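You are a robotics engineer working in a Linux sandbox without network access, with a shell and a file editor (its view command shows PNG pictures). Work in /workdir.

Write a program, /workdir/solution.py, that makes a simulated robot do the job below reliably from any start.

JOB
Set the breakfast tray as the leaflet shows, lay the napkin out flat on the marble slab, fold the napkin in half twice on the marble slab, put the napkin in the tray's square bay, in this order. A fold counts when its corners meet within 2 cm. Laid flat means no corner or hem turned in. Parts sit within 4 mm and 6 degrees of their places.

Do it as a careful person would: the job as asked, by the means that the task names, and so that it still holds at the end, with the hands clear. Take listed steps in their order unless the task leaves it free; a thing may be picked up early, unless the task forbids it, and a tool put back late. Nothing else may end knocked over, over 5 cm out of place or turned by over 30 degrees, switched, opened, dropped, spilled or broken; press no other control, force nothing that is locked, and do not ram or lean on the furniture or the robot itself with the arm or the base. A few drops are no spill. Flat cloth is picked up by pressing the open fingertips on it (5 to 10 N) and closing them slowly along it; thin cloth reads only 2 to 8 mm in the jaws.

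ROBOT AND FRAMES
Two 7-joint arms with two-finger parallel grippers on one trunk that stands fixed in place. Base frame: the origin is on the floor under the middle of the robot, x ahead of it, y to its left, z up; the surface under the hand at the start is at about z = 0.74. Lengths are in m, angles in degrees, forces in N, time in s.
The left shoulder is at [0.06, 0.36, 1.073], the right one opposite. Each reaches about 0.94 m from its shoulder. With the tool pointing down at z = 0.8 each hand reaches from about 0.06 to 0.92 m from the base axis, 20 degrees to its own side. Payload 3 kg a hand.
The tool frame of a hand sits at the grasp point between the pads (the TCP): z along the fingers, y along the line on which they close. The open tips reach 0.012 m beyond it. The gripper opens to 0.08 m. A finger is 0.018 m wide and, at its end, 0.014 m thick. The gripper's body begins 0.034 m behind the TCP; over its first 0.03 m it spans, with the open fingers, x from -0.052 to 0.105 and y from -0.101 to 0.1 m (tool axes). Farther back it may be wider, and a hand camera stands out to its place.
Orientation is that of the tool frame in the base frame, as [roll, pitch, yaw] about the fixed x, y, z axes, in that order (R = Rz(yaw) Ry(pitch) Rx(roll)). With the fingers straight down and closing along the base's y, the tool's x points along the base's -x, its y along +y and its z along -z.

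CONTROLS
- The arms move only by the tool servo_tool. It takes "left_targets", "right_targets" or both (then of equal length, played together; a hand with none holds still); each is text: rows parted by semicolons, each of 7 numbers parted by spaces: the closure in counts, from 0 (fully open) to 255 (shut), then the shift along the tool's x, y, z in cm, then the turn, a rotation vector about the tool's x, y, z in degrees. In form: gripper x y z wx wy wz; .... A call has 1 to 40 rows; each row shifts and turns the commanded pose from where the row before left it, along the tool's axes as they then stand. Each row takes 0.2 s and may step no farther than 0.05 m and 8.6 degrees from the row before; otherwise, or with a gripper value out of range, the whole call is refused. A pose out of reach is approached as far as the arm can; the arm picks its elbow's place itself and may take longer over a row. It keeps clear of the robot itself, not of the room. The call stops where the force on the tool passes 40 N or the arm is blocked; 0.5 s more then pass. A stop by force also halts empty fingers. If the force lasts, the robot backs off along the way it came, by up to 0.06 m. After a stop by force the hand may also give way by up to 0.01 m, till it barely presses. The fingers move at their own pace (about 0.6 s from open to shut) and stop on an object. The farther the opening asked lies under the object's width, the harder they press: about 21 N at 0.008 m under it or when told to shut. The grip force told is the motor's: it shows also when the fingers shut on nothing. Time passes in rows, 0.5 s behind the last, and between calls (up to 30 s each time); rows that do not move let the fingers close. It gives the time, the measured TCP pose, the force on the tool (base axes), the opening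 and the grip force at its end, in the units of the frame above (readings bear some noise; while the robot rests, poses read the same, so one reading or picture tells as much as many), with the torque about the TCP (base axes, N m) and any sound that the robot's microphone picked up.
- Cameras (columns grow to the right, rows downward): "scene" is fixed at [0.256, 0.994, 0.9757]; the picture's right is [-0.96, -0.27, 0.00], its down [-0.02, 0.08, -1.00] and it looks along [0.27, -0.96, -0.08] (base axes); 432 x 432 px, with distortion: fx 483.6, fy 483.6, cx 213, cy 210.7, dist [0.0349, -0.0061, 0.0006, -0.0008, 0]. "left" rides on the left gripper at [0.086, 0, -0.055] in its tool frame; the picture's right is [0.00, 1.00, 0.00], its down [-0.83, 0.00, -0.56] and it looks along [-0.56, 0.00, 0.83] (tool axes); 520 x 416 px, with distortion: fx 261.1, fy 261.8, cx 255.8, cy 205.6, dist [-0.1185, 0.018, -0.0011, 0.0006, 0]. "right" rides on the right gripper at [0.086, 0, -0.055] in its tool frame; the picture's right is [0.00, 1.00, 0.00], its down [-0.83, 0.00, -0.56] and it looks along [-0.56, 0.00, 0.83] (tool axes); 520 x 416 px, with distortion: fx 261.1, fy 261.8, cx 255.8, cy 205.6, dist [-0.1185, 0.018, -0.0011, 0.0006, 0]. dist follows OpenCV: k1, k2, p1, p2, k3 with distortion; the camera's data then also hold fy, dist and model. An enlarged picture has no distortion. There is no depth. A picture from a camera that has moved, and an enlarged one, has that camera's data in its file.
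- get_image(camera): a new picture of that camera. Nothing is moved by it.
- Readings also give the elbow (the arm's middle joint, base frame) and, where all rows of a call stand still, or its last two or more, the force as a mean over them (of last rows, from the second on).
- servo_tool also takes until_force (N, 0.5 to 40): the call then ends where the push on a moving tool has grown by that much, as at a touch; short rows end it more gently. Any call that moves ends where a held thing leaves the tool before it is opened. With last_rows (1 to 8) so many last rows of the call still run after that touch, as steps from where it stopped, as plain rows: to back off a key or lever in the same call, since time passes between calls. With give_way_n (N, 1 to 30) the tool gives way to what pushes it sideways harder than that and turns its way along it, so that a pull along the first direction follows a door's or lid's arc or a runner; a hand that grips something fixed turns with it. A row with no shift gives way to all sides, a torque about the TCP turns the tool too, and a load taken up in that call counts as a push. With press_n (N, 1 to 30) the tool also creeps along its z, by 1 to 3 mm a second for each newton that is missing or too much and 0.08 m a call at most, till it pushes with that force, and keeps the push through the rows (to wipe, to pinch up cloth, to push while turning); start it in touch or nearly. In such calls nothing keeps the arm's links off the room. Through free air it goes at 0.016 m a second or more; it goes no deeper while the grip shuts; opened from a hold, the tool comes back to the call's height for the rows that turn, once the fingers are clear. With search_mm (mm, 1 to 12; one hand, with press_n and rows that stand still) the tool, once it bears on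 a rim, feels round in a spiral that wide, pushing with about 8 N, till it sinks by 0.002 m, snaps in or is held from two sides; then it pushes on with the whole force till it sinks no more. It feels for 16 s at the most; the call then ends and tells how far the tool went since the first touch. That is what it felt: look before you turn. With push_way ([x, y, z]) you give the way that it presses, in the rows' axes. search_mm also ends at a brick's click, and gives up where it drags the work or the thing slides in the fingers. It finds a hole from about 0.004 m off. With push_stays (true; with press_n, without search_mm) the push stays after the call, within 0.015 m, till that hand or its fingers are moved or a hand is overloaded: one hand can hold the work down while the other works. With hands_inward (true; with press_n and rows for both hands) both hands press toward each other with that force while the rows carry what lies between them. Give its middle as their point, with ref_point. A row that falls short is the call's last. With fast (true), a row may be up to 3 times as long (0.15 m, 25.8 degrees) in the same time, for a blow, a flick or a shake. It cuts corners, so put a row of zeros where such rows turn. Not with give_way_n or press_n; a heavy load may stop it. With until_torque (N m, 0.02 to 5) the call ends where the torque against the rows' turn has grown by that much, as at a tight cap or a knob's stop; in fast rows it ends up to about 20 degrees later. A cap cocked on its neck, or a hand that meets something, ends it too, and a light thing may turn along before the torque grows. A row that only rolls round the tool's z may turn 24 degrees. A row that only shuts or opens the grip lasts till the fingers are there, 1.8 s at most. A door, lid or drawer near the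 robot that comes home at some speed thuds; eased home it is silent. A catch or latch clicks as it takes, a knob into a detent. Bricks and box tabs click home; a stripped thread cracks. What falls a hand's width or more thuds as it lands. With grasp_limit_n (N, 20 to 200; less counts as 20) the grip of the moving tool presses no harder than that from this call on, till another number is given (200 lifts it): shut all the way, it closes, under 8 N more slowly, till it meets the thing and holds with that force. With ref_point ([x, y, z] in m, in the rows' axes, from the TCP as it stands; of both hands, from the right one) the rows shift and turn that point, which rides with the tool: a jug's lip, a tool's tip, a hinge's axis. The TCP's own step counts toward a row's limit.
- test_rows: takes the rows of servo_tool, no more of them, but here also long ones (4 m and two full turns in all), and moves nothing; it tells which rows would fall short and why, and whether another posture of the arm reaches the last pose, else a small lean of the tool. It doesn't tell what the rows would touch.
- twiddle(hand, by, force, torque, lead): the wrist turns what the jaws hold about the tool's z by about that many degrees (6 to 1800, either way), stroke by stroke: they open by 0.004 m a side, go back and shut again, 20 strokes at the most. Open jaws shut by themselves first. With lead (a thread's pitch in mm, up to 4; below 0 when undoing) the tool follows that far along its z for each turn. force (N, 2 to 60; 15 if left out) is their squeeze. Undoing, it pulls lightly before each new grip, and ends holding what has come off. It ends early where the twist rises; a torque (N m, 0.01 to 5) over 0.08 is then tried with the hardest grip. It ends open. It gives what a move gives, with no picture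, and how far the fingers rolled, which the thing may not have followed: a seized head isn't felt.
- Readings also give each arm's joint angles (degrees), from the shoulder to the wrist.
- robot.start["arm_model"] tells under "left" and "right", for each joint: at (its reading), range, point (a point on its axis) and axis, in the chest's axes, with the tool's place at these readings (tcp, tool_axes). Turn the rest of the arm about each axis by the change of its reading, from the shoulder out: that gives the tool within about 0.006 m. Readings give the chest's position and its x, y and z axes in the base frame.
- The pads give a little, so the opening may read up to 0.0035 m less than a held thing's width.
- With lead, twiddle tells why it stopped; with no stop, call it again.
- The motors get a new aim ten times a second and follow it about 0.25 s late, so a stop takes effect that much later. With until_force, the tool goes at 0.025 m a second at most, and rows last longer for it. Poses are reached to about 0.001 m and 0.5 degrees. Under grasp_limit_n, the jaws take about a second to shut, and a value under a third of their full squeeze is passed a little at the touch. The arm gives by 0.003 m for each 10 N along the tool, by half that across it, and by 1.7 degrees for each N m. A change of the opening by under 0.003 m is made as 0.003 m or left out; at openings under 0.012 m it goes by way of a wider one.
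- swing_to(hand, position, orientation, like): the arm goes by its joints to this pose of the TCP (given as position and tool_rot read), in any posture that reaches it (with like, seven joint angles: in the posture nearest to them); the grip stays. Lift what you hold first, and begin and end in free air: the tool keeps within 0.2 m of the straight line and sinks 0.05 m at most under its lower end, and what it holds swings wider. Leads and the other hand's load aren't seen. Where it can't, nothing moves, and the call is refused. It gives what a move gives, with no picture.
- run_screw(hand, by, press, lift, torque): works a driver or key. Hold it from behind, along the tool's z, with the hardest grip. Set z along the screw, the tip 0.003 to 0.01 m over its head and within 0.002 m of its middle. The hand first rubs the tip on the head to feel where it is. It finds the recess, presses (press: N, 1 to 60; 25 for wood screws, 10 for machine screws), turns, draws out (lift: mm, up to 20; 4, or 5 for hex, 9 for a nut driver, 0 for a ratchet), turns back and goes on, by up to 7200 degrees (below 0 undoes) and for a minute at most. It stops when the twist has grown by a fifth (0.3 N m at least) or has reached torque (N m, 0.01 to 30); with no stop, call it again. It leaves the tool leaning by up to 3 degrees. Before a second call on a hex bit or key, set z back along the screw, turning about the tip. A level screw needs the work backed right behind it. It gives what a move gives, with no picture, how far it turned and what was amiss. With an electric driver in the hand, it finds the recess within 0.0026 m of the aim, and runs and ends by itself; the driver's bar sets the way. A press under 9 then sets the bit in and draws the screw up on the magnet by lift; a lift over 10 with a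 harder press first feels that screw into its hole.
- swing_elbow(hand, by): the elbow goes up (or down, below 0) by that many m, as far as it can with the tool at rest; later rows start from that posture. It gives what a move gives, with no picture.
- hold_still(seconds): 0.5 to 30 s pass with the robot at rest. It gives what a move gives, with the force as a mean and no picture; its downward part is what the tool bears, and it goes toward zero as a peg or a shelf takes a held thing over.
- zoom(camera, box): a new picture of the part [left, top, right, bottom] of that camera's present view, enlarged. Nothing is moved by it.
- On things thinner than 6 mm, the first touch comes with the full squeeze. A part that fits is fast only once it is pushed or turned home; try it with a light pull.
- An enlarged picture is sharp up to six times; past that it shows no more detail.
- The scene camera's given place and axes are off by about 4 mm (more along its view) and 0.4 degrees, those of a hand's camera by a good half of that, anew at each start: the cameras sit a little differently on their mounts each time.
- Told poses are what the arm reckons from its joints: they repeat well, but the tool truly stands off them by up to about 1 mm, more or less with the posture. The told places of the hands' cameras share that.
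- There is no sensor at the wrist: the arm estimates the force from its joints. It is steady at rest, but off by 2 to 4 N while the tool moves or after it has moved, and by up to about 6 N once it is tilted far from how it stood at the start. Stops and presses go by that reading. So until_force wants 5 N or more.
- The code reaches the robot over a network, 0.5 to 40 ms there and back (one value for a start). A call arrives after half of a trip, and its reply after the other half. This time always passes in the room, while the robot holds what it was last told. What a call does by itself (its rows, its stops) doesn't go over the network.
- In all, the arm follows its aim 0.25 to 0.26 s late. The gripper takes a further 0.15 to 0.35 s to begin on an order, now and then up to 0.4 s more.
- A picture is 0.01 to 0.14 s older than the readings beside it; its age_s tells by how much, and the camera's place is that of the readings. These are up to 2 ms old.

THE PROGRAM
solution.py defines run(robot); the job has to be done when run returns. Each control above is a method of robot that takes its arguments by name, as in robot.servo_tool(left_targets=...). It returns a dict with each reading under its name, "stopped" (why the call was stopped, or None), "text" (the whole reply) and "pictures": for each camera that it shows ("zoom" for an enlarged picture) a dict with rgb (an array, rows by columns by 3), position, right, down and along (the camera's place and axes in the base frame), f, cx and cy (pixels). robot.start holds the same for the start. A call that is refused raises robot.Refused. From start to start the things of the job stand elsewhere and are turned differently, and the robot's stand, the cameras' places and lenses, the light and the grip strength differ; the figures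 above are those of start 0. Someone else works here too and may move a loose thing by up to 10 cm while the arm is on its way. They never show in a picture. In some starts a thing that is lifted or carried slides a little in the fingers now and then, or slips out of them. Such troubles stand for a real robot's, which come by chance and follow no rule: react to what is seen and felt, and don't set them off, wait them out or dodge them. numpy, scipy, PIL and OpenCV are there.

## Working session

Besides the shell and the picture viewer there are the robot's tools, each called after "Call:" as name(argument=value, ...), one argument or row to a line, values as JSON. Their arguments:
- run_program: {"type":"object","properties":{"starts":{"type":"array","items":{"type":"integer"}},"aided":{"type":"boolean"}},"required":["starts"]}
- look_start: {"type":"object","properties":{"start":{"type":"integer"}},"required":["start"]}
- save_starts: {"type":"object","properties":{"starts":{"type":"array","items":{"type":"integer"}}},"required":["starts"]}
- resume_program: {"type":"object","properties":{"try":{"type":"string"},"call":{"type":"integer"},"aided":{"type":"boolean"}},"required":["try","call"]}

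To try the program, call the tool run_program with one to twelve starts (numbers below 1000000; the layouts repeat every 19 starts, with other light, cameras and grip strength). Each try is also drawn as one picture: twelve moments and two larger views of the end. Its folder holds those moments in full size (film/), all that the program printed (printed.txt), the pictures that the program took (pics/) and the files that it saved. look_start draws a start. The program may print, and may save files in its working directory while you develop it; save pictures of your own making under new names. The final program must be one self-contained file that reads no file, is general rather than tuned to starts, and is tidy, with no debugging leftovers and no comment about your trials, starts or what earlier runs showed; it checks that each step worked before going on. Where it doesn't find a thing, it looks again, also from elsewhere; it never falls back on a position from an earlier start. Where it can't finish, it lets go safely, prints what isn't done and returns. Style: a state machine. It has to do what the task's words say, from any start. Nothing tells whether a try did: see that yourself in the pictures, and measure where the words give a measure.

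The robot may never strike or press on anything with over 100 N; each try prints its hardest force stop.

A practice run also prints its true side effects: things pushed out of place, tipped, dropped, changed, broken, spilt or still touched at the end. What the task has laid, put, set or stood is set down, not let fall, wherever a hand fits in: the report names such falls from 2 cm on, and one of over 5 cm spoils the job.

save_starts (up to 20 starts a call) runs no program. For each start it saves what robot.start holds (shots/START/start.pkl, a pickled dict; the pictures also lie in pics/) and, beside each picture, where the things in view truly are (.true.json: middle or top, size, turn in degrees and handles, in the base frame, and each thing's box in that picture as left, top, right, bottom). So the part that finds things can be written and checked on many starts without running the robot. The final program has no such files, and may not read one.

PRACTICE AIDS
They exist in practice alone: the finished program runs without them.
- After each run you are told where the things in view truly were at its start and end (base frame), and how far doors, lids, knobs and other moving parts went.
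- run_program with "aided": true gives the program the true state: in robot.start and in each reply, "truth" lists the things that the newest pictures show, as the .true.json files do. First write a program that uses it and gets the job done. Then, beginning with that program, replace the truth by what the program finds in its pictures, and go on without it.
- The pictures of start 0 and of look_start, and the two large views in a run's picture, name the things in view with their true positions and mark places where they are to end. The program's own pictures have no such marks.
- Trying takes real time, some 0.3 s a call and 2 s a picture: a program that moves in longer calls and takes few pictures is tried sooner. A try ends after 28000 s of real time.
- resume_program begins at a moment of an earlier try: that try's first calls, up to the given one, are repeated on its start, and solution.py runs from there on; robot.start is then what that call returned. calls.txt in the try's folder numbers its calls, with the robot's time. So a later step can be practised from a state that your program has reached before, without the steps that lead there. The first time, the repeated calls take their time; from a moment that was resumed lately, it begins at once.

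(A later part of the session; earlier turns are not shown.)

```bash
cd /workdir && cat src/40_room.py dev/x_util.py dev/x_fold1.py dev/x_fold2.py dev/build.py dev/devlog.py 2>/dev/null
```

```text
# ---------------------------------------------------------------- the room and the way through it

def box_skin(x, y, z, gap=0.011):
    ticks = [np.linspace(*side, int(abs(side[1] - side[0]) / gap) + 2) for side in (x, y, z)]
    points = np.stack(np.meshgrid(*ticks, indexing="ij"), -1)
    inner = np.zeros(points.shape[:3], bool)
    inner[1:-1, 1:-1, 1:-1] = True
    return points[~inner]


PALM = np.concatenate([box_skin((-0.027, 0.027), (-0.102, 0.102), (-0.065, -0.034), 0.008),
                       box_skin((-0.033, 0.033), (-0.102, 0.102), (-0.11, -0.065)),
                       box_skin((-0.053, -0.027), (-0.018, 0.018), (-0.085, -0.046), 0.008),
                       box_skin((0.075, 0.112), (-0.015, 0.015), (-0.09, -0.05), 0.008),
                       box_skin((0.03, 0.075), (-0.006, 0.006), (-0.1, -0.068)),
                       box_skin((-0.055, 0.055), (-0.095, 0.095), (-0.16, -0.11), 0.02),
                       box_skin((-0.06, 0.06), (-0.06, 0.06), (-0.28, -0.16), 0.02)])


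def hand_points(opening):
    """The skin of a hand in its tool frame."""
    finger = np.concatenate([box_skin((-0.009, 0.009), (0, 0.015), (-0.01, TIP), 0.008),
                             box_skin((-0.011, 0.011), (0, 0.022), (-0.023, -0.01), 0.008),
                             box_skin((-0.012, 0.012), (0, 0.028), (-0.034, -0.023), 0.008)]) + [0, opening / 2, 0]
    return np.concatenate([PALM, finger, finger * [1, -1, 1]])


def arm_strain(hand, p):
    """Zero where the arm is at ease in this pose; it grows as the arm is stretched or folded, to 1 at its limit."""
    stretch = norm(p[:3] - 0.21 * axes(p)[:, 2] - lift(SHOULDER[hand], 1.073))
    folded = norm(p[:2] - 0.3 * axes(p)[:2, 2] - SHOULDER[hand])
    return max((stretch - 0.72) / 0.08, (0.38 - folded) / 0.13, 0.0)


class Room:
    """Where the things stand, and the heights that a hand has to stay above."""

    CELL = 0.0025
    LOW, HIGH = np.array([0.1, -0.9]), np.array([1.15, 0.9])
    MARGINS = (0.003, 0.006, 0.01, 0.015, 0.022)
    WALL = 0.393

    def __init__(self):
        self.slab = self.tray = self.leaflet = None
        self.parts = {}
        self.napkin, self.napkin_height = np.zeros((0, 2)), 0.055
        self.grid = make_grid(self.LOW, self.HIGH, self.CELL)
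        self.relief = {}

    def on_slab(self, x=0.0, y=0.0):
        return to_world(self.slab, [x, y])

    def cells(self, points):
        index = np.round((points[..., :2] - self.LOW) / self.CELL).astype(int)
        return tuple(np.clip(index[..., i], 0, self.grid.shape[i] - 1) for i in (0, 1))

    def under_leaflet(self, points, margin=0.0):
        x, y = np.moveaxis(to_frame(self.leaflet, points[..., :2]), -1, 0)
        return (x > -margin) & (x < LEAFLET_DEPTH + margin) & (np.abs(y) < LEAFLET_WIDTH / 2 + margin)

    def chart(self, without=()):
        """Draws the heights anew, leaving out the named things."""
        top = np.full(self.grid.shape[:2], TABLE, np.float32)

        def raise_to(where, z):
            np.maximum(top, np.where(where, z, 0), out=top)

        x, y = np.moveaxis(to_frame(self.slab, self.grid), -1, 0)
        beside = (y > 0.475) | (y < -0.49)
        raise_to(beside & (x > -0.2), TABLE + 0.075)
        raise_to(beside & (x > 0.1), np.minimum(TABLE + (x - 0.1) * 1.88, 1.01))
        x, y = np.moveaxis(to_frame(self.leaflet, self.grid), -1, 0)
        raise_to(self.under_leaflet(self.grid), TABLE + np.minimum(x / LEAFLET_RISE[0], LEAFLET_FACE) * LEAFLET_RISE[2])
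        x, y = np.abs(np.moveaxis(to_frame(self.tray, self.grid), -1, 0))
        on_tray = (x < TRAY[0] / 2) & (y < TRAY[1] / 2)
        in_bay = np.abs(to_frame(self.tray, self.grid) - BAY).max(-1) < BAY_SIDE / 2
        raise_to(on_tray, np.where(in_bay, TRAY_FLOOR, DECK))
        raise_to(on_tray & (x > TRAY[0] / 2 - 0.01) & (y < 0.042), 0.773)
        if "napkin" not in without:
            cloth = np.zeros(top.shape, np.uint8)
            cloth[self.cells(self.napkin)] = 1
            raise_to(cv2.dilate(cloth, np.ones((3, 3))) > 0, TABLE + self.napkin_height)
        for name, (foot, axis) in self.parts.items():
            if name not in without:
                shape = SHAPES[name]
                along = np.linspace(0, shape.height, 12)
                for h, r in zip(along, shape.radius_at(along)):
                    centre = foot + axis * h
                    patch = tuple(slice(max(i - 13, 0), i + 14) for i in self.cells(centre))
                    disc = norm(self.grid[patch] - centre[:2]) < r + 0.001
                    top[patch] = np.maximum(top[patch], disc * (centre[2] + r * norm(axis[:2])))
        for margin in self.MARGINS:
            size = 2 * round(margin / self.CELL) + 1
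            self.relief[margin] = cv2.dilate(top, cv2.getStructuringElement(cv2.MORPH_ELLIPSE, (size, size)))

    def headroom(self, p, skin, margin):
        """How far a hand's skin at this pose is above whatever lies within that margin of it."""
        points = p[:3] + skin @ axes(p).T
        return np.min(points[:, 2] - self.relief[margin][self.cells(points)])

    def off_wall(self, p, skin):
        return self.slab[0] + self.WALL - p[0] - np.max(skin @ axes(p)[0])

    def clearance(self, p, skin):
        """The widest of the margins that the hand keeps at this pose."""
        return next((m for m in self.MARGINS[::-1]
                     if self.off_wall(p, skin) > m and self.headroom(p, skin, m) > min(m, 0.004)), 0.0)

    def routes(self, start, goal, skin, floor):
        """Ways from one pose to another that skim over everything, the lowest and shortest first."""
        middle = (start + goal) / 2
        vias = [[]] + [[np.append(self.on_slab(x, y), middle[2:])] for x in (-0.17, -0.08, 0.0, 0.08)
                       for y in to_frame(self.slab, middle[:2])[1] + np.array([-0.1, 0.0, 0.1])]
        vias += [[np.append(middle[:2], start[2:])], [np.append(middle[:2], goal[2:])]]
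        found = []
        for via in vias:
            track = [start]
            for a, b in zip([start, *via], [*via, goal]):
                n = int(max(norm((b - a)[:2]) / 0.023, norm((b - a)[3:]) / 7)) + 1
                track += list(np.linspace(a, b, n + 1)[1:])
            track = np.array(track)
            gaps = [self.off_wall(p, skin) for p in track]
            if min(gaps) < min(0.015, gaps[0], gaps[-1]) - 0.001:
                continue
            need = np.array([p[2] - self.headroom(p, skin, 0.022) + 0.011 for p in track])
            need = ndimage.maximum_filter1d(np.maximum(need, floor), 3)
            run = np.append(0, np.cumsum(norm(np.diff(track[:, :2], axis=0)) + 1e-4))
            need[[0, -1]] = np.maximum(need[[0, -1]], [start[2], goal[2]])
            track[:, 2] = np.max(need - 0.8 * np.abs(run - run[:, None]), 1)
            if floor > TABLE + 0.11:
                track[:, 2] = np.maximum(track[:, 2], np.linspace(start[2], goal[2], len(track)))
            cost = np.sum(track[:, 2] - floor + 0.012)
            found.append((cost, [track[0], *track, track[-1], goal] if track[0, 2] > start[2] + 0.004 else [*track[1:], goal]))
        return [path for _, path in sorted(found, key=lambda item: item[0])]


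class Cell:
    """The arms in the room: moves that keep clear of things, and looks at them."""

    CRUISE = TABLE + 0.13

    def __init__(self, robot):
        self.arms, self.room = Arms(robot), Room()

    @staticmethod
    def parking(hand):
        return pose((0.42, 0.56 * SIDE[hand]), 1.07, 0)

    def travel(self, hand, goal, skin=None, floor=CRUISE):
        """Takes a hand to the goal over everything charted. False where the arm has no way there."""
        arms = self.arms
        if not wrist_allows(hand, goal):
            return False
        if skin is None:
            skin = hand_points(max(arms.opening(hand), OPEN * (1 - arms.closure[hand] / 255)))
        for path in self.room.routes(arms.aim[hand], goal, skin, floor)[:4]:
            stride, highest = max(3, len(path) // 10), np.argmax([p[2] for p in path])
            if arms.reaches({hand: path[highest % stride:-1:stride] + [goal]}):
                stopped = arms.move(hand, *path, step=0.03, settle=2)
                if stopped:
                    raise Trouble(f"the {hand} hand was stopped on its way ({stopped})")
                return True
        return False

    def park(self, hand):
        """Takes the hand out of the way and the arm to its usual posture."""
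        arms, goal = self.arms, self.parking(hand)
        if norm((arms.aim[hand] - goal)[:3]) > 0.02:
            self.room.chart()
            if not self.travel(hand, goal):
                arms.move(hand, at_height(arms.aim[hand], 1.05))
                arms.swing(hand, goal)
            elif arms.contorted(hand):
                arms.swing(hand, goal)

    def view(self, hand, target, distance, yaw, slant):
        """A picture of the target from about that direction, or None where the arm cannot get there."""
        self.park(OTHER[hand])
        self.arms.set_opening(hand, OPEN)
        for nearer, flatter, turn in ((1, 0, 0), (1, 12, 0), (0.85, 20, 0), (0.85, 12, 25), (0.85, 12, -25)):
            p = viewpoint(target, distance * nearer, yaw + turn, slant + flatter)
            if self.room.clearance(p, hand_points(OPEN)) > 0.02 and self.travel(hand, p):
                return self.arms.look(hand)
        return None

    def views(self, hand, *spots):
        """Pictures of slab places, each given as x, y, distance, yaw and slant."""
        views = [self.view(hand, self.room.on_slab(x, y), *way) for x, y, *way in spots]
        return [view for view in views if view]
def fingers(n, hand, tag):
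    a = n.arms; t = a.measured(hand)
    note(a.zoom(hand, t[:3] + box_points((-.01, .01), (-.03, .03), (-.01, .03)) @ axes(t).T), (), tag)
def by_place(cs):
    cs = [c for c in cs if c.score > .62][:4]; m = np.mean([c.frame[:2] for c in cs], 0)
    return {('F' if c.frame[0] > m[0] else 'N') + ('L' if c.frame[1] > m[1] else 'R'): c for c in cs}
def truth(robot, hand):
    r = robot.get_image(camera=hand)
    return next((np.array(t['own_corners']) for t in r.get('truth', []) if t['name'] == 'napkin'), None)
def gaps(T):
    D = T[:, None] - T[None]; return 'GAP xy %.1f 3d %.1f z %.1f' % (norm(D[..., :2]).max() * 1000, norm(D).max() * 1000, np.ptp(T[:, 2]) * 1000)
def slide(n, hand, p, q, w=.07, F=4):
    a = n.arms; a.set_opening(hand, w)
    n.cell.travel(hand, at_height(p, HOVER)); a.move(hand, at_height(p, TOUCH + .025), settle=1)
    a.move(hand, at_height(p, TOUCH - 0.008), step=0.004, until_force=5)
    st = a.move(hand, at_height(q, a.aim[hand][2]), step=.008, turn=4, press_n=F, settle=1); a.aim[hand] = a.measured(hand)
    print('slide', st, a.aim[hand], a.force(hand))
    a.move(hand, at_height(a.aim[hand], HOVER), step=.02)
def run(robot):
    cell, n = harness(robot); a, room = cell.arms, cell.room
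    C = by_place(n.corners(n.overview('right')))
    cell.park('right')
    diag = room.slab[0] < .6
    n.take_corner('left', C['NL'], (DIAGONAL if diag else SECOND_HEM,), -135 if diag else -90)
    n.take_corner('right', C['NR'], (DIAGONAL if diag else FIRST_HEM,), 135 if diag else 90)
    fingers(n, 'left', 'held'); snap(robot, 'held')
    span = norm((a.aim['left'] - a.aim['right'])[:2]); print('span', span)
    low = {'left': C['FL'], 'right': C['FR']}
    x0 = (a.aim['left'][0] + a.aim['right'][0]) / 2 - room.slab[0]; far = np.mean([c.frame[0] for c in low.values()]) - room.slab[0]
    n.carry(n.paths(n.abreast(-.2, .08, span / 2, y=.03), n.abreast(-.17, .15, span / 2, y=.03)), step=.02, settle=2)
    snap(robot, 'up')
    for h in HANDS:
        v = a.look(h); f = low[h].frame.copy(); f[0] = room.slab[0] + .01; f[1] = room.slab[1] + .03 + .16 * SIDE[h]
        low[h] = fit_corner(v, low[h]._replace(frame=f), .04, 10); note(v, [low[h]], 'up')
    for k, (back, z) in enumerate(((.11, .13), (.06, .095), (.025, .06), (0.005, .035), (0, .018))):
        across = low['left'].frame[:2] - low['right'].frame[:2]; yaw = bearing(across) - 90; u = unit(yaw); w = unit(yaw + 90)
        mid = (low['left'].frame[:2] + low['right'].frame[:2]) / 2
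        turn = 90 - (45 * min(1, (k + 1) / 3) if diag else 0)
        n.carry({h: [pose(mid - (back + .014) * u + SIDE[h] * w * span / 2, TABLE + z, yaw - SIDE[h] * turn)] for h in HANDS}, step=.015, settle=2)
        snap(robot, 'k%d' % k)
        for h in HANDS:
            v = a.look(h); c = fit_corner(v, low[h], .018, 6)
            if h == 'left' and k in (1, 3): note(v, [c], 'k%d' % k)
            else: print('   ', h, c.frame, c.score)
            if c.score > .6: low[h] = c
    fingers(n, 'left', 'end')
    for h in HANDS: a.set_opening(h, .03)
    a.move_both({h: [a.aim[h]] for h in HANDS}, settle=3)
    fingers(n, 'left', 'open'); snap(robot, 'open')
    a.move_both({h: [shifted(a.aim[h], *(.035 * unit(yaw + SIDE[h] * (45 if diag else 0))))] for h in HANDS}, step=.008)
    a.move_both({h: [at_height(a.aim[h], HOVER)] for h in HANDS}, step=.02)
    cell.park('left'); n.corners(n.overview('right')); snap(robot, 'fold1')
def run(robot):
    cell, n = harness(robot); a, room = cell.arms, cell.room
    T = snap(robot, 'before')
    L, R = T[[0, 3], :2].mean(0), T[[1, 2], :2].mean(0); yaw = bearing(L - R) - 90; u = unit(yaw)
    slide(n, 'right', pose((L + R) / 2 - .078 * u, TOUCH, yaw), pose(room.on_slab(-.035, .02), TOUCH, 90))
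    note(n.overview('right'), (), 'turned'); T = snap(robot, 'turned'); cell.park('right')
    N, F = T[[0, 3], :2].mean(0), T[[1, 2], :2].mean(0); yaw = bearing(F - N); u, w = unit(yaw), unit(yaw + 90)
    P = {'left': pose(N + .014 * u - .008 * w, TOUCH, yaw - 90), 'right': pose(N + .014 * u - .143 * w, TOUCH, yaw + 90)}
    LEAN = {h: np.append(np.zeros(4), pose((0, 0), 0, 0, 0, 12 * SIDE[h] * w)[4:]) for h in HANDS}
    for h in HANDS:
        a.set_opening(h, JAWS); print(cell.travel(h, at_height(P[h] + LEAN[h], HOVER))); note(a.look(h), (), 'hover')
    for h in HANDS:
        n.pinch(h, P[h] + LEAN[h]); fingers(n, h, 'held')
    T = snap(robot, 'held')
    span = norm((a.aim['left'] - a.aim['right'])[:2]); c = (a.aim['left'][:2] + a.aim['right'][:2]) / 2
    def both(c, z, yaw): n.carry({h: [pose(c + SIDE[h] * unit(yaw + 90) * span / 2, TABLE + z, yaw - 90 * SIDE[h]) + LEAN[h]] for h in HANDS}, step=.015, settle=1)
    both(c - .02 * u, .08, yaw); both(c, .16, yaw); T = snap(robot, 'up')
    for k, (back, z) in enumerate(((.11, .135), (.06, .10), (.025, .065), (0.005, .04), (0, .022))):
        F = T[[1, 2], :2].mean(0)
        both(F - (back + .012) * u - (.006 + span / 2) * w, z, yaw); T = snap(robot, 'k%d' % k)
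        if k in (1, 3): note(a.look('left'), (), 'k%d' % k); note(a.look('right'), (), 'k%d' % k)
    fingers(n, 'left', 'end')
    for h in HANDS: a.set_opening(h, .03)
    a.move_both({h: [a.aim[h]] for h in HANDS}, settle=3)
    fingers(n, 'left', 'open'); snap(robot, 'open')
    a.move_both({h: [shifted(a.aim[h], *(.035 * u))] for h in HANDS}, step=.008)
    a.move_both({h: [at_height(a.aim[h], HOVER)] for h in HANDS}, step=.02)
    note(a.look('left'), (), 'after')
    cell.park('left'); note(n.overview('right'), (), 'fold2'); print(gaps(snap(robot, 'fold2')))
import glob,sys,re
parts=[open(f).read().rstrip()+'\n' for f in sorted(glob.glob('/workdir/src/*.py'))]
src='\n\n'.join(parts)
if 'final' in sys.argv:
    src=''.join(l for l in src.splitlines(True) if not l.rstrip().endswith('#dev'))
else:
    for extra in sys.argv[1:]: src+='\n\n'+open(extra).read()
    src+='\n\n'+open('/workdir/dev/devlog.py').read()
compile(src,'solution.py','exec')
open('/workdir/solution.py','w').write(src)
print(len(src.splitlines()),'lines')

# ---- dev only
import pickle as _pk, time as _time
_logf = open('log.txt', 'a')
np.set_printoptions(precision=4, suppress=True, linewidth=200)
def print(*a):
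    _logf.write(' '.join(map(str, a)) + '\n'); _logf.flush()
_N = [0]
def keep(name, view):
    _pk.dump(dict(pic=dict(rgb=view.rgb, f=view.focal[0], fy=view.focal[1], cx=view.middle[0], cy=view.middle[1], dist=view.dist, position=view.told_position,
        right=view.told_axes[:, 0], down=view.told_axes[:, 1], along=view.told_axes[:, 2]), tool=view.tool, opening=view.opening, cw=(view.correction, view.white)), open(name + '.pkl', 'wb'))
    return view
import itertools as _it
COUNT = _it.count(100)
_run = run
def run(robot):
    import traceback
    try:
        _run(robot)
    except Exception:
        print('CRASH', traceback.format_exc())
_SEQ = _it.count(0)
_SC = {}
def snap(robot, tag, picture=True):
    if 'p' not in _SC: _SC['p'] = robot.get_image(camera='scene')['pictures']['scene']
    p = _SC['p']; c = _SC.get('S', np.array([.57, 0])); d = np.array([c[0] - .05, c[1] - .04, .8]) - p['position']
    w = d @ p['along']; x = p['cx'] + p['f'] * (d @ p['right']) / w; y = p['cy'] + p['f'] * (d @ p['down']) / w; r = p['f'] * .27 / w
    H, W = p['rgb'].shape[:2]
    r = robot.zoom(camera='scene', box=[int(max(x - r, 0)), int(max(y - .8 * r, 0)), int(min(x + r, W)), int(min(y + .8 * r, H))])
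    cv2.imwrite(f's{next(_SEQ):02d}_{tag.split()[0]}.png', r['pictures']['zoom']['rgb'][..., ::-1])
    for t in r.get('truth', []):
        if t['name'] == 'napkin':
            print('NAP', tag, t['own_corners'], t['lies_open'], t['top_z']); return np.array(t['own_corners'])
    print('NAP', tag)
def note(view, corners=(), tag='c'):
    n = next(_SEQ); keep(f'v{n:02d}_{tag}', view); _pk.dump([tuple(c) for c in corners], open(f'c{n:02d}.pkl', 'wb'))
    print(f'  v{n:02d}', *['%d%d %.2f (%.3f %.3f %.0f)' % (*c.kind, c.score, *c.frame) for c in corners])
```

```bash
cd /workdir && cat src/50_tray.py
```

```text
# ---------------------------------------------------------------- setting the tray

ORDER = ("egg cup", "egg", "honey pot", "beaker", "butter pot", "salt shaker", "pepper shaker")
GRIP_HEIGHT = {"egg cup": 0.04, "egg": 0.032, "honey pot": 0.039, "beaker": 0.052, "butter pot": 0.029,
               "salt shaker": 0.044, "pepper shaker": 0.044}
CUP_FLOOR = 0.028
ON_REST = 0.005
FOUND = 0.2
Plan = collections.namedtuple("Plan", "hand take opening put target")


class TraySetter:
    """Finds the parts, hands them across the slab where need be and seats them in the tray."""

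    SURVEYS = (("left", (-0.08, 0.32, 0.36, 0, 26), (0.16, 0.33, 0.36, 0, 30), (0.0, 0.33, 0.38, 65, 28)),
               ("left", (0.2, 0.33, 0.26, 25, 35), (0.0, 0.33, 0.28, -70, 30), (-0.14, 0.3, 0.26, -110, 30),
                (-0.04, 0.05, 0.36, -30, 28)),
               ("right", (-0.04, 0.0, 0.38, 20, 28), (0.0, -0.3, 0.34, 0, 28), (0.08, -0.2, 0.3, 50, 30)))

    def __init__(self, cell):
        self.cell, self.arms, self.room = cell, cell.arms, cell.room
        self.seated = []
        self.held = None

    def seat_of(self, name):
        if name == "egg":
            return self.seat_of("egg cup") + UP * CUP_FLOOR
        return lift(to_world(self.room.tray, WELLS[name][:2]), TRAY_FLOOR)

    # looking

    def places(self, name):
        """The places at which the part may stand."""
        room = self.room
        spots = to_world(room.slab, make_grid((-0.22, -0.48), (0.38, 0.5), 0.003)).reshape(-1, 2)
        spots = spots[~room.under_leaflet(spots)]
        for other, (foot, _) in room.parts.items():
            if other != name and {name, other} != {"egg", "egg rest"}:
                spots = spots[norm(spots - foot[:2]) > SHAPES[other].radius + SHAPES[name].radius - 0.008]
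        on_tray = np.all(np.abs(to_frame(room.tray, spots)) < TRAY / 2, -1)
        feet = lift(spots, np.where(on_tray, TRAY_FLOOR, TABLE))
        if name == "egg" and "egg rest" in room.parts:
            feet[norm(spots - room.parts["egg rest"][0][:2]) < 0.01, 2] = TABLE + ON_REST
        return feet

    def survey(self):
        """Finds every part that is not yet seated, looking on from elsewhere while one is missing."""
        room, views = self.room, []
        wanted = [name for name in SHAPES if name not in self.seated]
        for hand, *spots in self.SURVEYS:
            room.chart()
            views += self.cell.views(hand, *spots)
            for name in wanted:
                room.parts.pop(name, None)
            found = {name: SHAPES[name].find(views, self.places(name)) for name in wanted}
            while found:
                name = max(found, key=lambda n: found[n][1])
                foot, score = found.pop(name)
                print("  survey", name, foot, round(score, 2))  #dev
                if score > (0.13 if name == "egg rest" else FOUND):
                    room.parts[name] = (foot, UP)
                    found.update({other: SHAPES[other].find(views, self.places(other)) for other in found
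                                  if norm(found[other][0] - foot) < SHAPES[other].radius + SHAPES[name].radius})
            if all(name in room.parts for name in ORDER):
                return

    def fit_tray(self, views, shift, turn, held=()):
        """Finds the tray anew, and takes the seated parts along with it."""
        room = self.room
        bodies = [SHAPES[name].body(*room.parts[name]) for name in self.seated] if shift < 0.01 else []
        edges = tray_edges(0.003 if shift < 0.01 else 0.008, self.seated)
        views = [view.behind([*bodies, *held]) for view in views]
        frame, score = fit_outline(views, edges, room.tray, shift, turn, 0.0002)
        showing = outline_score(views, edges, frame[None], 0.0015)[1][0]
        print("  tray", frame, round(score, 2), round(showing, 2))  #dev
        if score < 0.45 * showing:
            raise Trouble("the tray is not where it was")
        room.tray = room.tray + (frame - room.tray) * showing ** 2
        for name in self.seated:
            room.parts[name] = (self.seat_of(name), UP)

    def check_tray(self):
        """Looks the tray over and keeps as seated only those parts that stand in their seats."""
        self.room.chart()
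        x, y = to_frame(self.room.slab, to_world(self.room.tray, (0.1, 0)))
        views = self.cell.views("right", (x - 0.06, y, 0.36, 0, 15))
        self.fit_tray(views, 0.11, 15)
        self.room.chart()
        x, y = to_frame(self.room.slab, to_world(self.room.tray, (0.1, 0)))
        doubtful = list(self.seated)
        for way in ((0.24, 0, 28), (0.24, 70, 20), (0.24, -50, 25)):
            for view in self.cell.views("right", (x, y, *way)) if doubtful else ():
                self.fit_tray([view], 0.006, 1)
                doubtful = [name for name in doubtful if not self.confirm(name, view, 0.52)]
        if "egg" in self.seated and "egg" not in doubtful:
            doubtful = [name for name in doubtful if name != "egg cup"]
        self.seated = [name for name in self.seated if name not in doubtful]

    @staticmethod
    def in_hand(name, view, grip):
        """The foot and axis of the held part in the tool frame: as they were, unless the view shows it slid."""
        shape, tool, best = SHAPES[name], view.tool, np.zeros(3)

        def fit(trials, reach):
            pivots = Rotation.from_rotvec(np.outer(trials[:, 2], [0, 1, 0]), degrees=True)
            feet, ups = pivots.apply(grip[0]) + trials[:, [0, 2, 1]] * [1, 0, 1], pivots.apply(grip[1])
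            return shape.score([view], tool[:3] + feet @ axes(tool).T, ups @ axes(tool).T, reach, False), feet, ups

        unmoved = fit(frames_around(best, (0.001, 0.002, 0), (0.0005, 0.0005, 1)), 0.0006)[0].max()
        for step in (0.003, 0.0015, 0.0006):
            steps = step * np.array([1, 1, 1500])
            trials = frames_around(best, 3 * steps, steps)
            scores, feet, ups = fit(trials, step)
            pick = np.argmax(scores - 8 * norm(trials[:, :2]) - 0.003 * np.abs(trials[:, 2]))
            best = trials[pick]
        print("  in hand", name, best * [1000, 1000, 1], round(scores[pick], 2), round(unmoved, 2))  #dev
        return (feet[pick], ups[pick]) if scores[pick] > unmoved + 0.12 else grip

    # planning

    def stances(self, hand, name, foot, pitch, opening, lean=0):
        """The poses in which the hand can hold the part at that place, with their worth, the best first.

        With a lean along its closing line, the hand also stands off that way, to get into a corner.
        """
        skin, found = hand_points(opening), []
        for yaw in range(-210, 211, 15):
            aside = np.sign(lean) * unit(yaw + 90)
            centre = foot[:2] + aside * (opening / 2 - SHAPES[name].radius - 0.004)
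            p = pose(centre, foot[2] + GRIP_HEIGHT[name], yaw, pitch, abs(lean) * aside)
            strain = arm_strain(hand, p)
            clearance = self.room.clearance(p, skin) if wrist_allows(hand, p) and strain < 1 else 0
            if clearance:
                twist = abs(yaw - bearing(p[:2] - SHOULDER[hand]) + 20 * SIDE[hand])
                found.append((np.log(clearance / 0.022) - twist / 300 - (abs(pitch) + 2 * abs(lean)) / 40 - 1.2 * strain, p))
        return sorted(found, key=lambda item: -item[0])

    def plan(self, hand, name, targets, least=-9.0, cramped=False):
        """How the hand can take the part and set it down at one of the targets, or None."""
        foot, width = self.room.parts[name][0], 2 * SHAPES[name].radius
        self.room.chart(without=[name, "egg cup", "egg rest"] if name == "egg" else [name])
        opening, options = OPEN if cramped else width + 0.018, []
        for pitch in (0, 12, 24, 36, -12, -24):
            takes = [stance for lean in ((-15, -7, 7, 15) if cramped else (0,))
                     for stance in self.stances(hand, name, foot, pitch, opening, lean)[:3]]
            for rank, target in enumerate(targets if takes else ()):
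                for put_worth, put in self.stances(hand, name, target, pitch, width + 0.01)[:3]:
                    options += [(worth + put_worth - 0.1 * rank - abs(put[3] - take[3]) / 600,
                                 Plan(hand, take, opening, put, target)) for worth, take in takes]
        options = sorted((option for option in options if option[0] > least), key=lambda option: -option[0])
        if options:
            self.cell.park(OTHER[hand])
        for worth, plan in options[:16]:
            path = [shifted(plan.take, dz=0.1), plan.take, shifted(plan.take, dz=0.05), shifted(plan.put, dz=0.05), plan.put]
            if self.arms.reaches({hand: path}):
                print("  plan", hand, name, round(worth, 2), plan.take, plan.put, cramped)  #dev
                return plan
        return None

    def relay_spots(self, name, start):
        """Free places that both hands reach, those nearest to the part's way from there first."""
        room = self.room
        room.chart(without=[name])
        spots = to_world(room.slab, make_grid((-0.17, -0.18), (0.12, 0.34), 0.02)).reshape(-1, 2)
        free = ndimage.distance_transform_edt(room.relief[0.003] <= TABLE + 0.001)[room.cells(spots)] * room.CELL
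        spread = np.array([norm(spots - SHOULDER[hand]) for hand in HANDS])
        cost = 12 * np.maximum(0.075 - free, 0) + 6 * np.maximum(np.abs(spread - 0.54) - 0.14, 0).sum(0)
        cost += 0.5 * (norm(spots - start[:2]) + norm(spots - room.tray[:2]))
        chosen = []
        for i in np.argsort(cost):
            if free[i] > SHAPES[name].radius + 0.015 and all(norm(spots[i] - c[:2]) > 0.05 for c in chosen):
                chosen.append(lift(spots[i], TABLE))
        return chosen[:4]

    # handling

    def holds(self, hand, name):
        return -0.013 < self.arms.opening(hand) - 2 * SHAPES[name].radius < 0.004

    def take(self, name, plan):
        """Grips the part where a close look shows it. Gives its foot and axis in the tool frame."""
        arms, shape, hand, take = self.arms, SHAPES[name], plan.hand, plan.take
        foot = self.room.parts[name][0]
        self.room.chart()
        arms.set_opening(hand, plan.opening)
        hover = at_height(take, foot[2] + shape.height + 0.04)
        if not self.cell.travel(hand, hover):
            raise Trouble(f"the {hand} hand has no way to the {name}")
        view = arms.look(hand)
        keep(f"hover{next(COUNT)}_{name}", view)  #dev
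        seen, score = shape.find_close(view, foot)
        print("  hover", name, seen, (seen - foot) * 1000, round(score, 2))  #dev
        if score < 0.52:
            raise Trouble(f"the {name} is not where it was")
        take = shifted(take, *(seen - foot))
        if arms.move(hand, at_height(take, hover[2]), take, step=0.006, settle=1, until_force=8):
            raise Trouble(f"the fingers met something on their way down to the {name}")
        arms.home_in(hand, take)
        view = arms.look(hand)
        keep(f"down{next(COUNT)}_{name}", view)  #dev
        score = shape.score([view], shape.refine([view], seen)[None], UP, 0.0012, coloured=False)[0]
        print("  down", name, (shape.refine([view], seen) - seen) * 1000, round(score, 2))  #dev
        if score < 0.35:
            raise Trouble(f"the {name} is not between the fingers")
        arms.grip(hand, 2 * shape.radius - 0.014, grasp_limit_n=20 if name == "egg" else 200)
        print("  grip", arms.opening(hand), arms.reading[hand + "_gripper_force"])  #dev
        if not self.holds(hand, name):
            raise Trouble(f"the fingers did not close on the {name}")
        del self.room.parts[name]
        tool = arms.measured(hand)
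        grip = (seen - tool[:3]) @ axes(tool) * [1, 0, 1], UP @ axes(tool)
        self.held = hand, name, grip
        return grip

    def carry(self, hand, name, grip, goal):
        """Carries the part low over the table, so that it could not fall far."""
        shape, (foot, axis) = SHAPES[name], grip
        skin = np.concatenate([hand_points(2 * shape.radius), shape.body(foot, axis), [foot]])
        self.room.chart()
        if not self.cell.travel(hand, goal, skin, TABLE + GRIP_HEIGHT[name] + 0.011):
            raise Trouble(f"the {hand} hand has no way on with the {name}")
        if not self.holds(hand, name):
            raise Trouble(f"the {name} slipped out")

    @staticmethod
    def upright_at(put, grip, target):
        """The pose, near the planned one, that has the held part upright on the target."""
        foot, axis = grip
        p = pose(put, 0, put[3], np.degrees(np.arctan2(axis[0], -axis[2])))
        return shifted(p, *(target - p[:3] - axes(p) @ foot))

    def let_go(self, hand, name):
        arms = self.arms
        arms.grip(hand, 2 * SHAPES[name].radius + 0.01)
        self.held = None
        rise = SHAPES[name].height - GRIP_HEIGHT[name] + 0.04
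        arms.move(hand, shifted(arms.aim[hand], dz=rise), step=0.015, settle=2)

    def lower(self, hand, goal):
        """Sets the held part down. Tells how far above the goal it came to rest."""
        arms = self.arms
        near = shifted(goal, dz=min(0.013, arms.aim[hand][2] - goal[2]))
        if not arms.move(hand, near, step=0.005, until_force=6):
            arms.move(hand, shifted(goal, dz=-0.002), step=0.002, until_force=5)
        print("  lower", (arms.measured(hand) - goal) * [1000, 1000, 1000, 1, 1, 1], arms.force(hand), arms.reading["stopped"])  #dev
        return arms.measured(hand)[2] - goal[2]

    def put_on_table(self, hand, name, grip, put, target):
        self.carry(hand, name, grip, self.upright_at(put, grip, target + 0.012 * UP))
        view = self.arms.look(hand)
        keep(f"held{next(COUNT)}_{name}", view)  #dev
        grip = self.in_hand(name, view, grip)
        self.lower(hand, self.upright_at(put, grip, target))
        self.let_go(hand, name)
        self.room.parts[name] = (target, UP)

    def put_in_seat(self, name, grip, put, offsets):
        """Lines the part up over its seat by eye and lowers it in. False where it stays on the rim."""
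        arms, hand = self.arms, "right"
        above = UP * (0.026 if name == "egg" else 0.018)
        self.carry(hand, name, grip, self.upright_at(put, grip, self.seat_of(name) + above))
        for offset in offsets:
            view = arms.look(hand)
            keep(f"seat{next(COUNT)}_{name}", view)  #dev
            if not self.holds(hand, name):
                raise Trouble(f"the {name} slipped out")
            self.in_hand(name, view, grip)  #dev
            self.fit_tray([view], 0.006, 1, [view.tool[:3] + SHAPES[name].body(*grip) @ axes(view.tool).T])
            goal = self.upright_at(put, grip, self.seat_of(name) + lift(offset, 0))
            arms.home_in(hand, shifted(goal, *above), 0.0003)
            if self.lower(hand, goal) < 0.0045 and self.holds(hand, name):
                self.let_go(hand, name)
                return True
            arms.move(hand, shifted(goal, *above), step=0.01, settle=2)
        return False

    def put_aside(self):
        """Stands what a hand still holds on a free place nearby."""
        hand, name, grip = self.held
        now = self.arms.aim[hand]
        pitch = np.degrees(np.arctan2(grip[1][0], -grip[1][2]))
        spots = self.relay_spots(name, now)
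        if hand == "right":
            spots.insert(0, lift(to_world(self.room.tray, BAY), TRAY_FLOOR))
        self.room.chart()
        for spot in sorted(spots, key=lambda s: norm(s - now[:3])):
            for _, put in self.stances(hand, name, spot, pitch, OPEN)[:4]:
                if self.arms.reaches({hand: [shifted(put, dz=0.05), put]}):
                    self.put_on_table(hand, name, grip, put, spot)
                    return
        raise Trouble(f"there is no place to put the {name} aside")

    def confirm(self, name, view, least=0.62):
        """Whether the view shows the part upright in its seat."""
        seat = self.seat_of(name)
        others = [SHAPES[other].body(*self.room.parts[other]) for other in self.seated
                  if norm(self.seat_of(other)[:2] - view.position[:2]) < norm(seat[:2] - view.position[:2]) - 0.02]
        foot, score = SHAPES[name].find_close(view.behind(others, seat[2] + (0.019 if name == "egg" else 0.011)), seat)
        print("  confirm", name, (foot - seat) * 1000, round(score, 2))  #dev
        return norm(foot - seat) < 0.005 and score > least

    def seat(self, name, plan, offsets):
        if not self.put_in_seat(name, self.take(name, plan), plan.put, offsets):
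            return False
        self.room.parts[name] = (self.seat_of(name), UP)
        view = self.arms.look("right")
        keep(f"done{next(COUNT)}_{name}", view)  #dev
        if not self.confirm(name, view):
            raise Trouble(f"the {name} is not seated")
        self.seated.append(name)
        return True

    def set_part(self, name):
        """Brings the part to its seat. One that stays on the rim is stood aside and gripped afresh."""
        if name not in self.room.parts:
            raise Trouble(f"the {name} is nowhere to be seen")
        plan = self.plan("right", name, [self.seat_of(name)], least=-2.5)
        foot = self.room.parts[name][0]
        if not plan:
            spots = self.relay_spots(name, foot)
            hand = "left" if to_frame(self.room.slab, foot)[1] > 0.05 else "right"
            relay = (self.plan(hand, name, spots, least=-3.2) or self.plan(hand, name, spots, cramped=True)
                     or self.plan(hand, name, spots))
            if relay:
                self.put_on_table(hand, name, self.take(name, relay), relay.put, relay.target)
        for offsets in (np.zeros((1, 2)), np.vstack([(0, 0), 0.0017 * unit(np.array([0, 180, 60, 240, 120, 300]))])):
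            plan = plan or self.plan("right", name, [self.seat_of(name)])
            if not plan:
                raise Trouble(f"no hand can get at the {name}")
            if self.seat(name, plan, offsets):
                return
            self.put_aside()
            plan = None
        raise Trouble(f"the {name} does not go into its seat")
```

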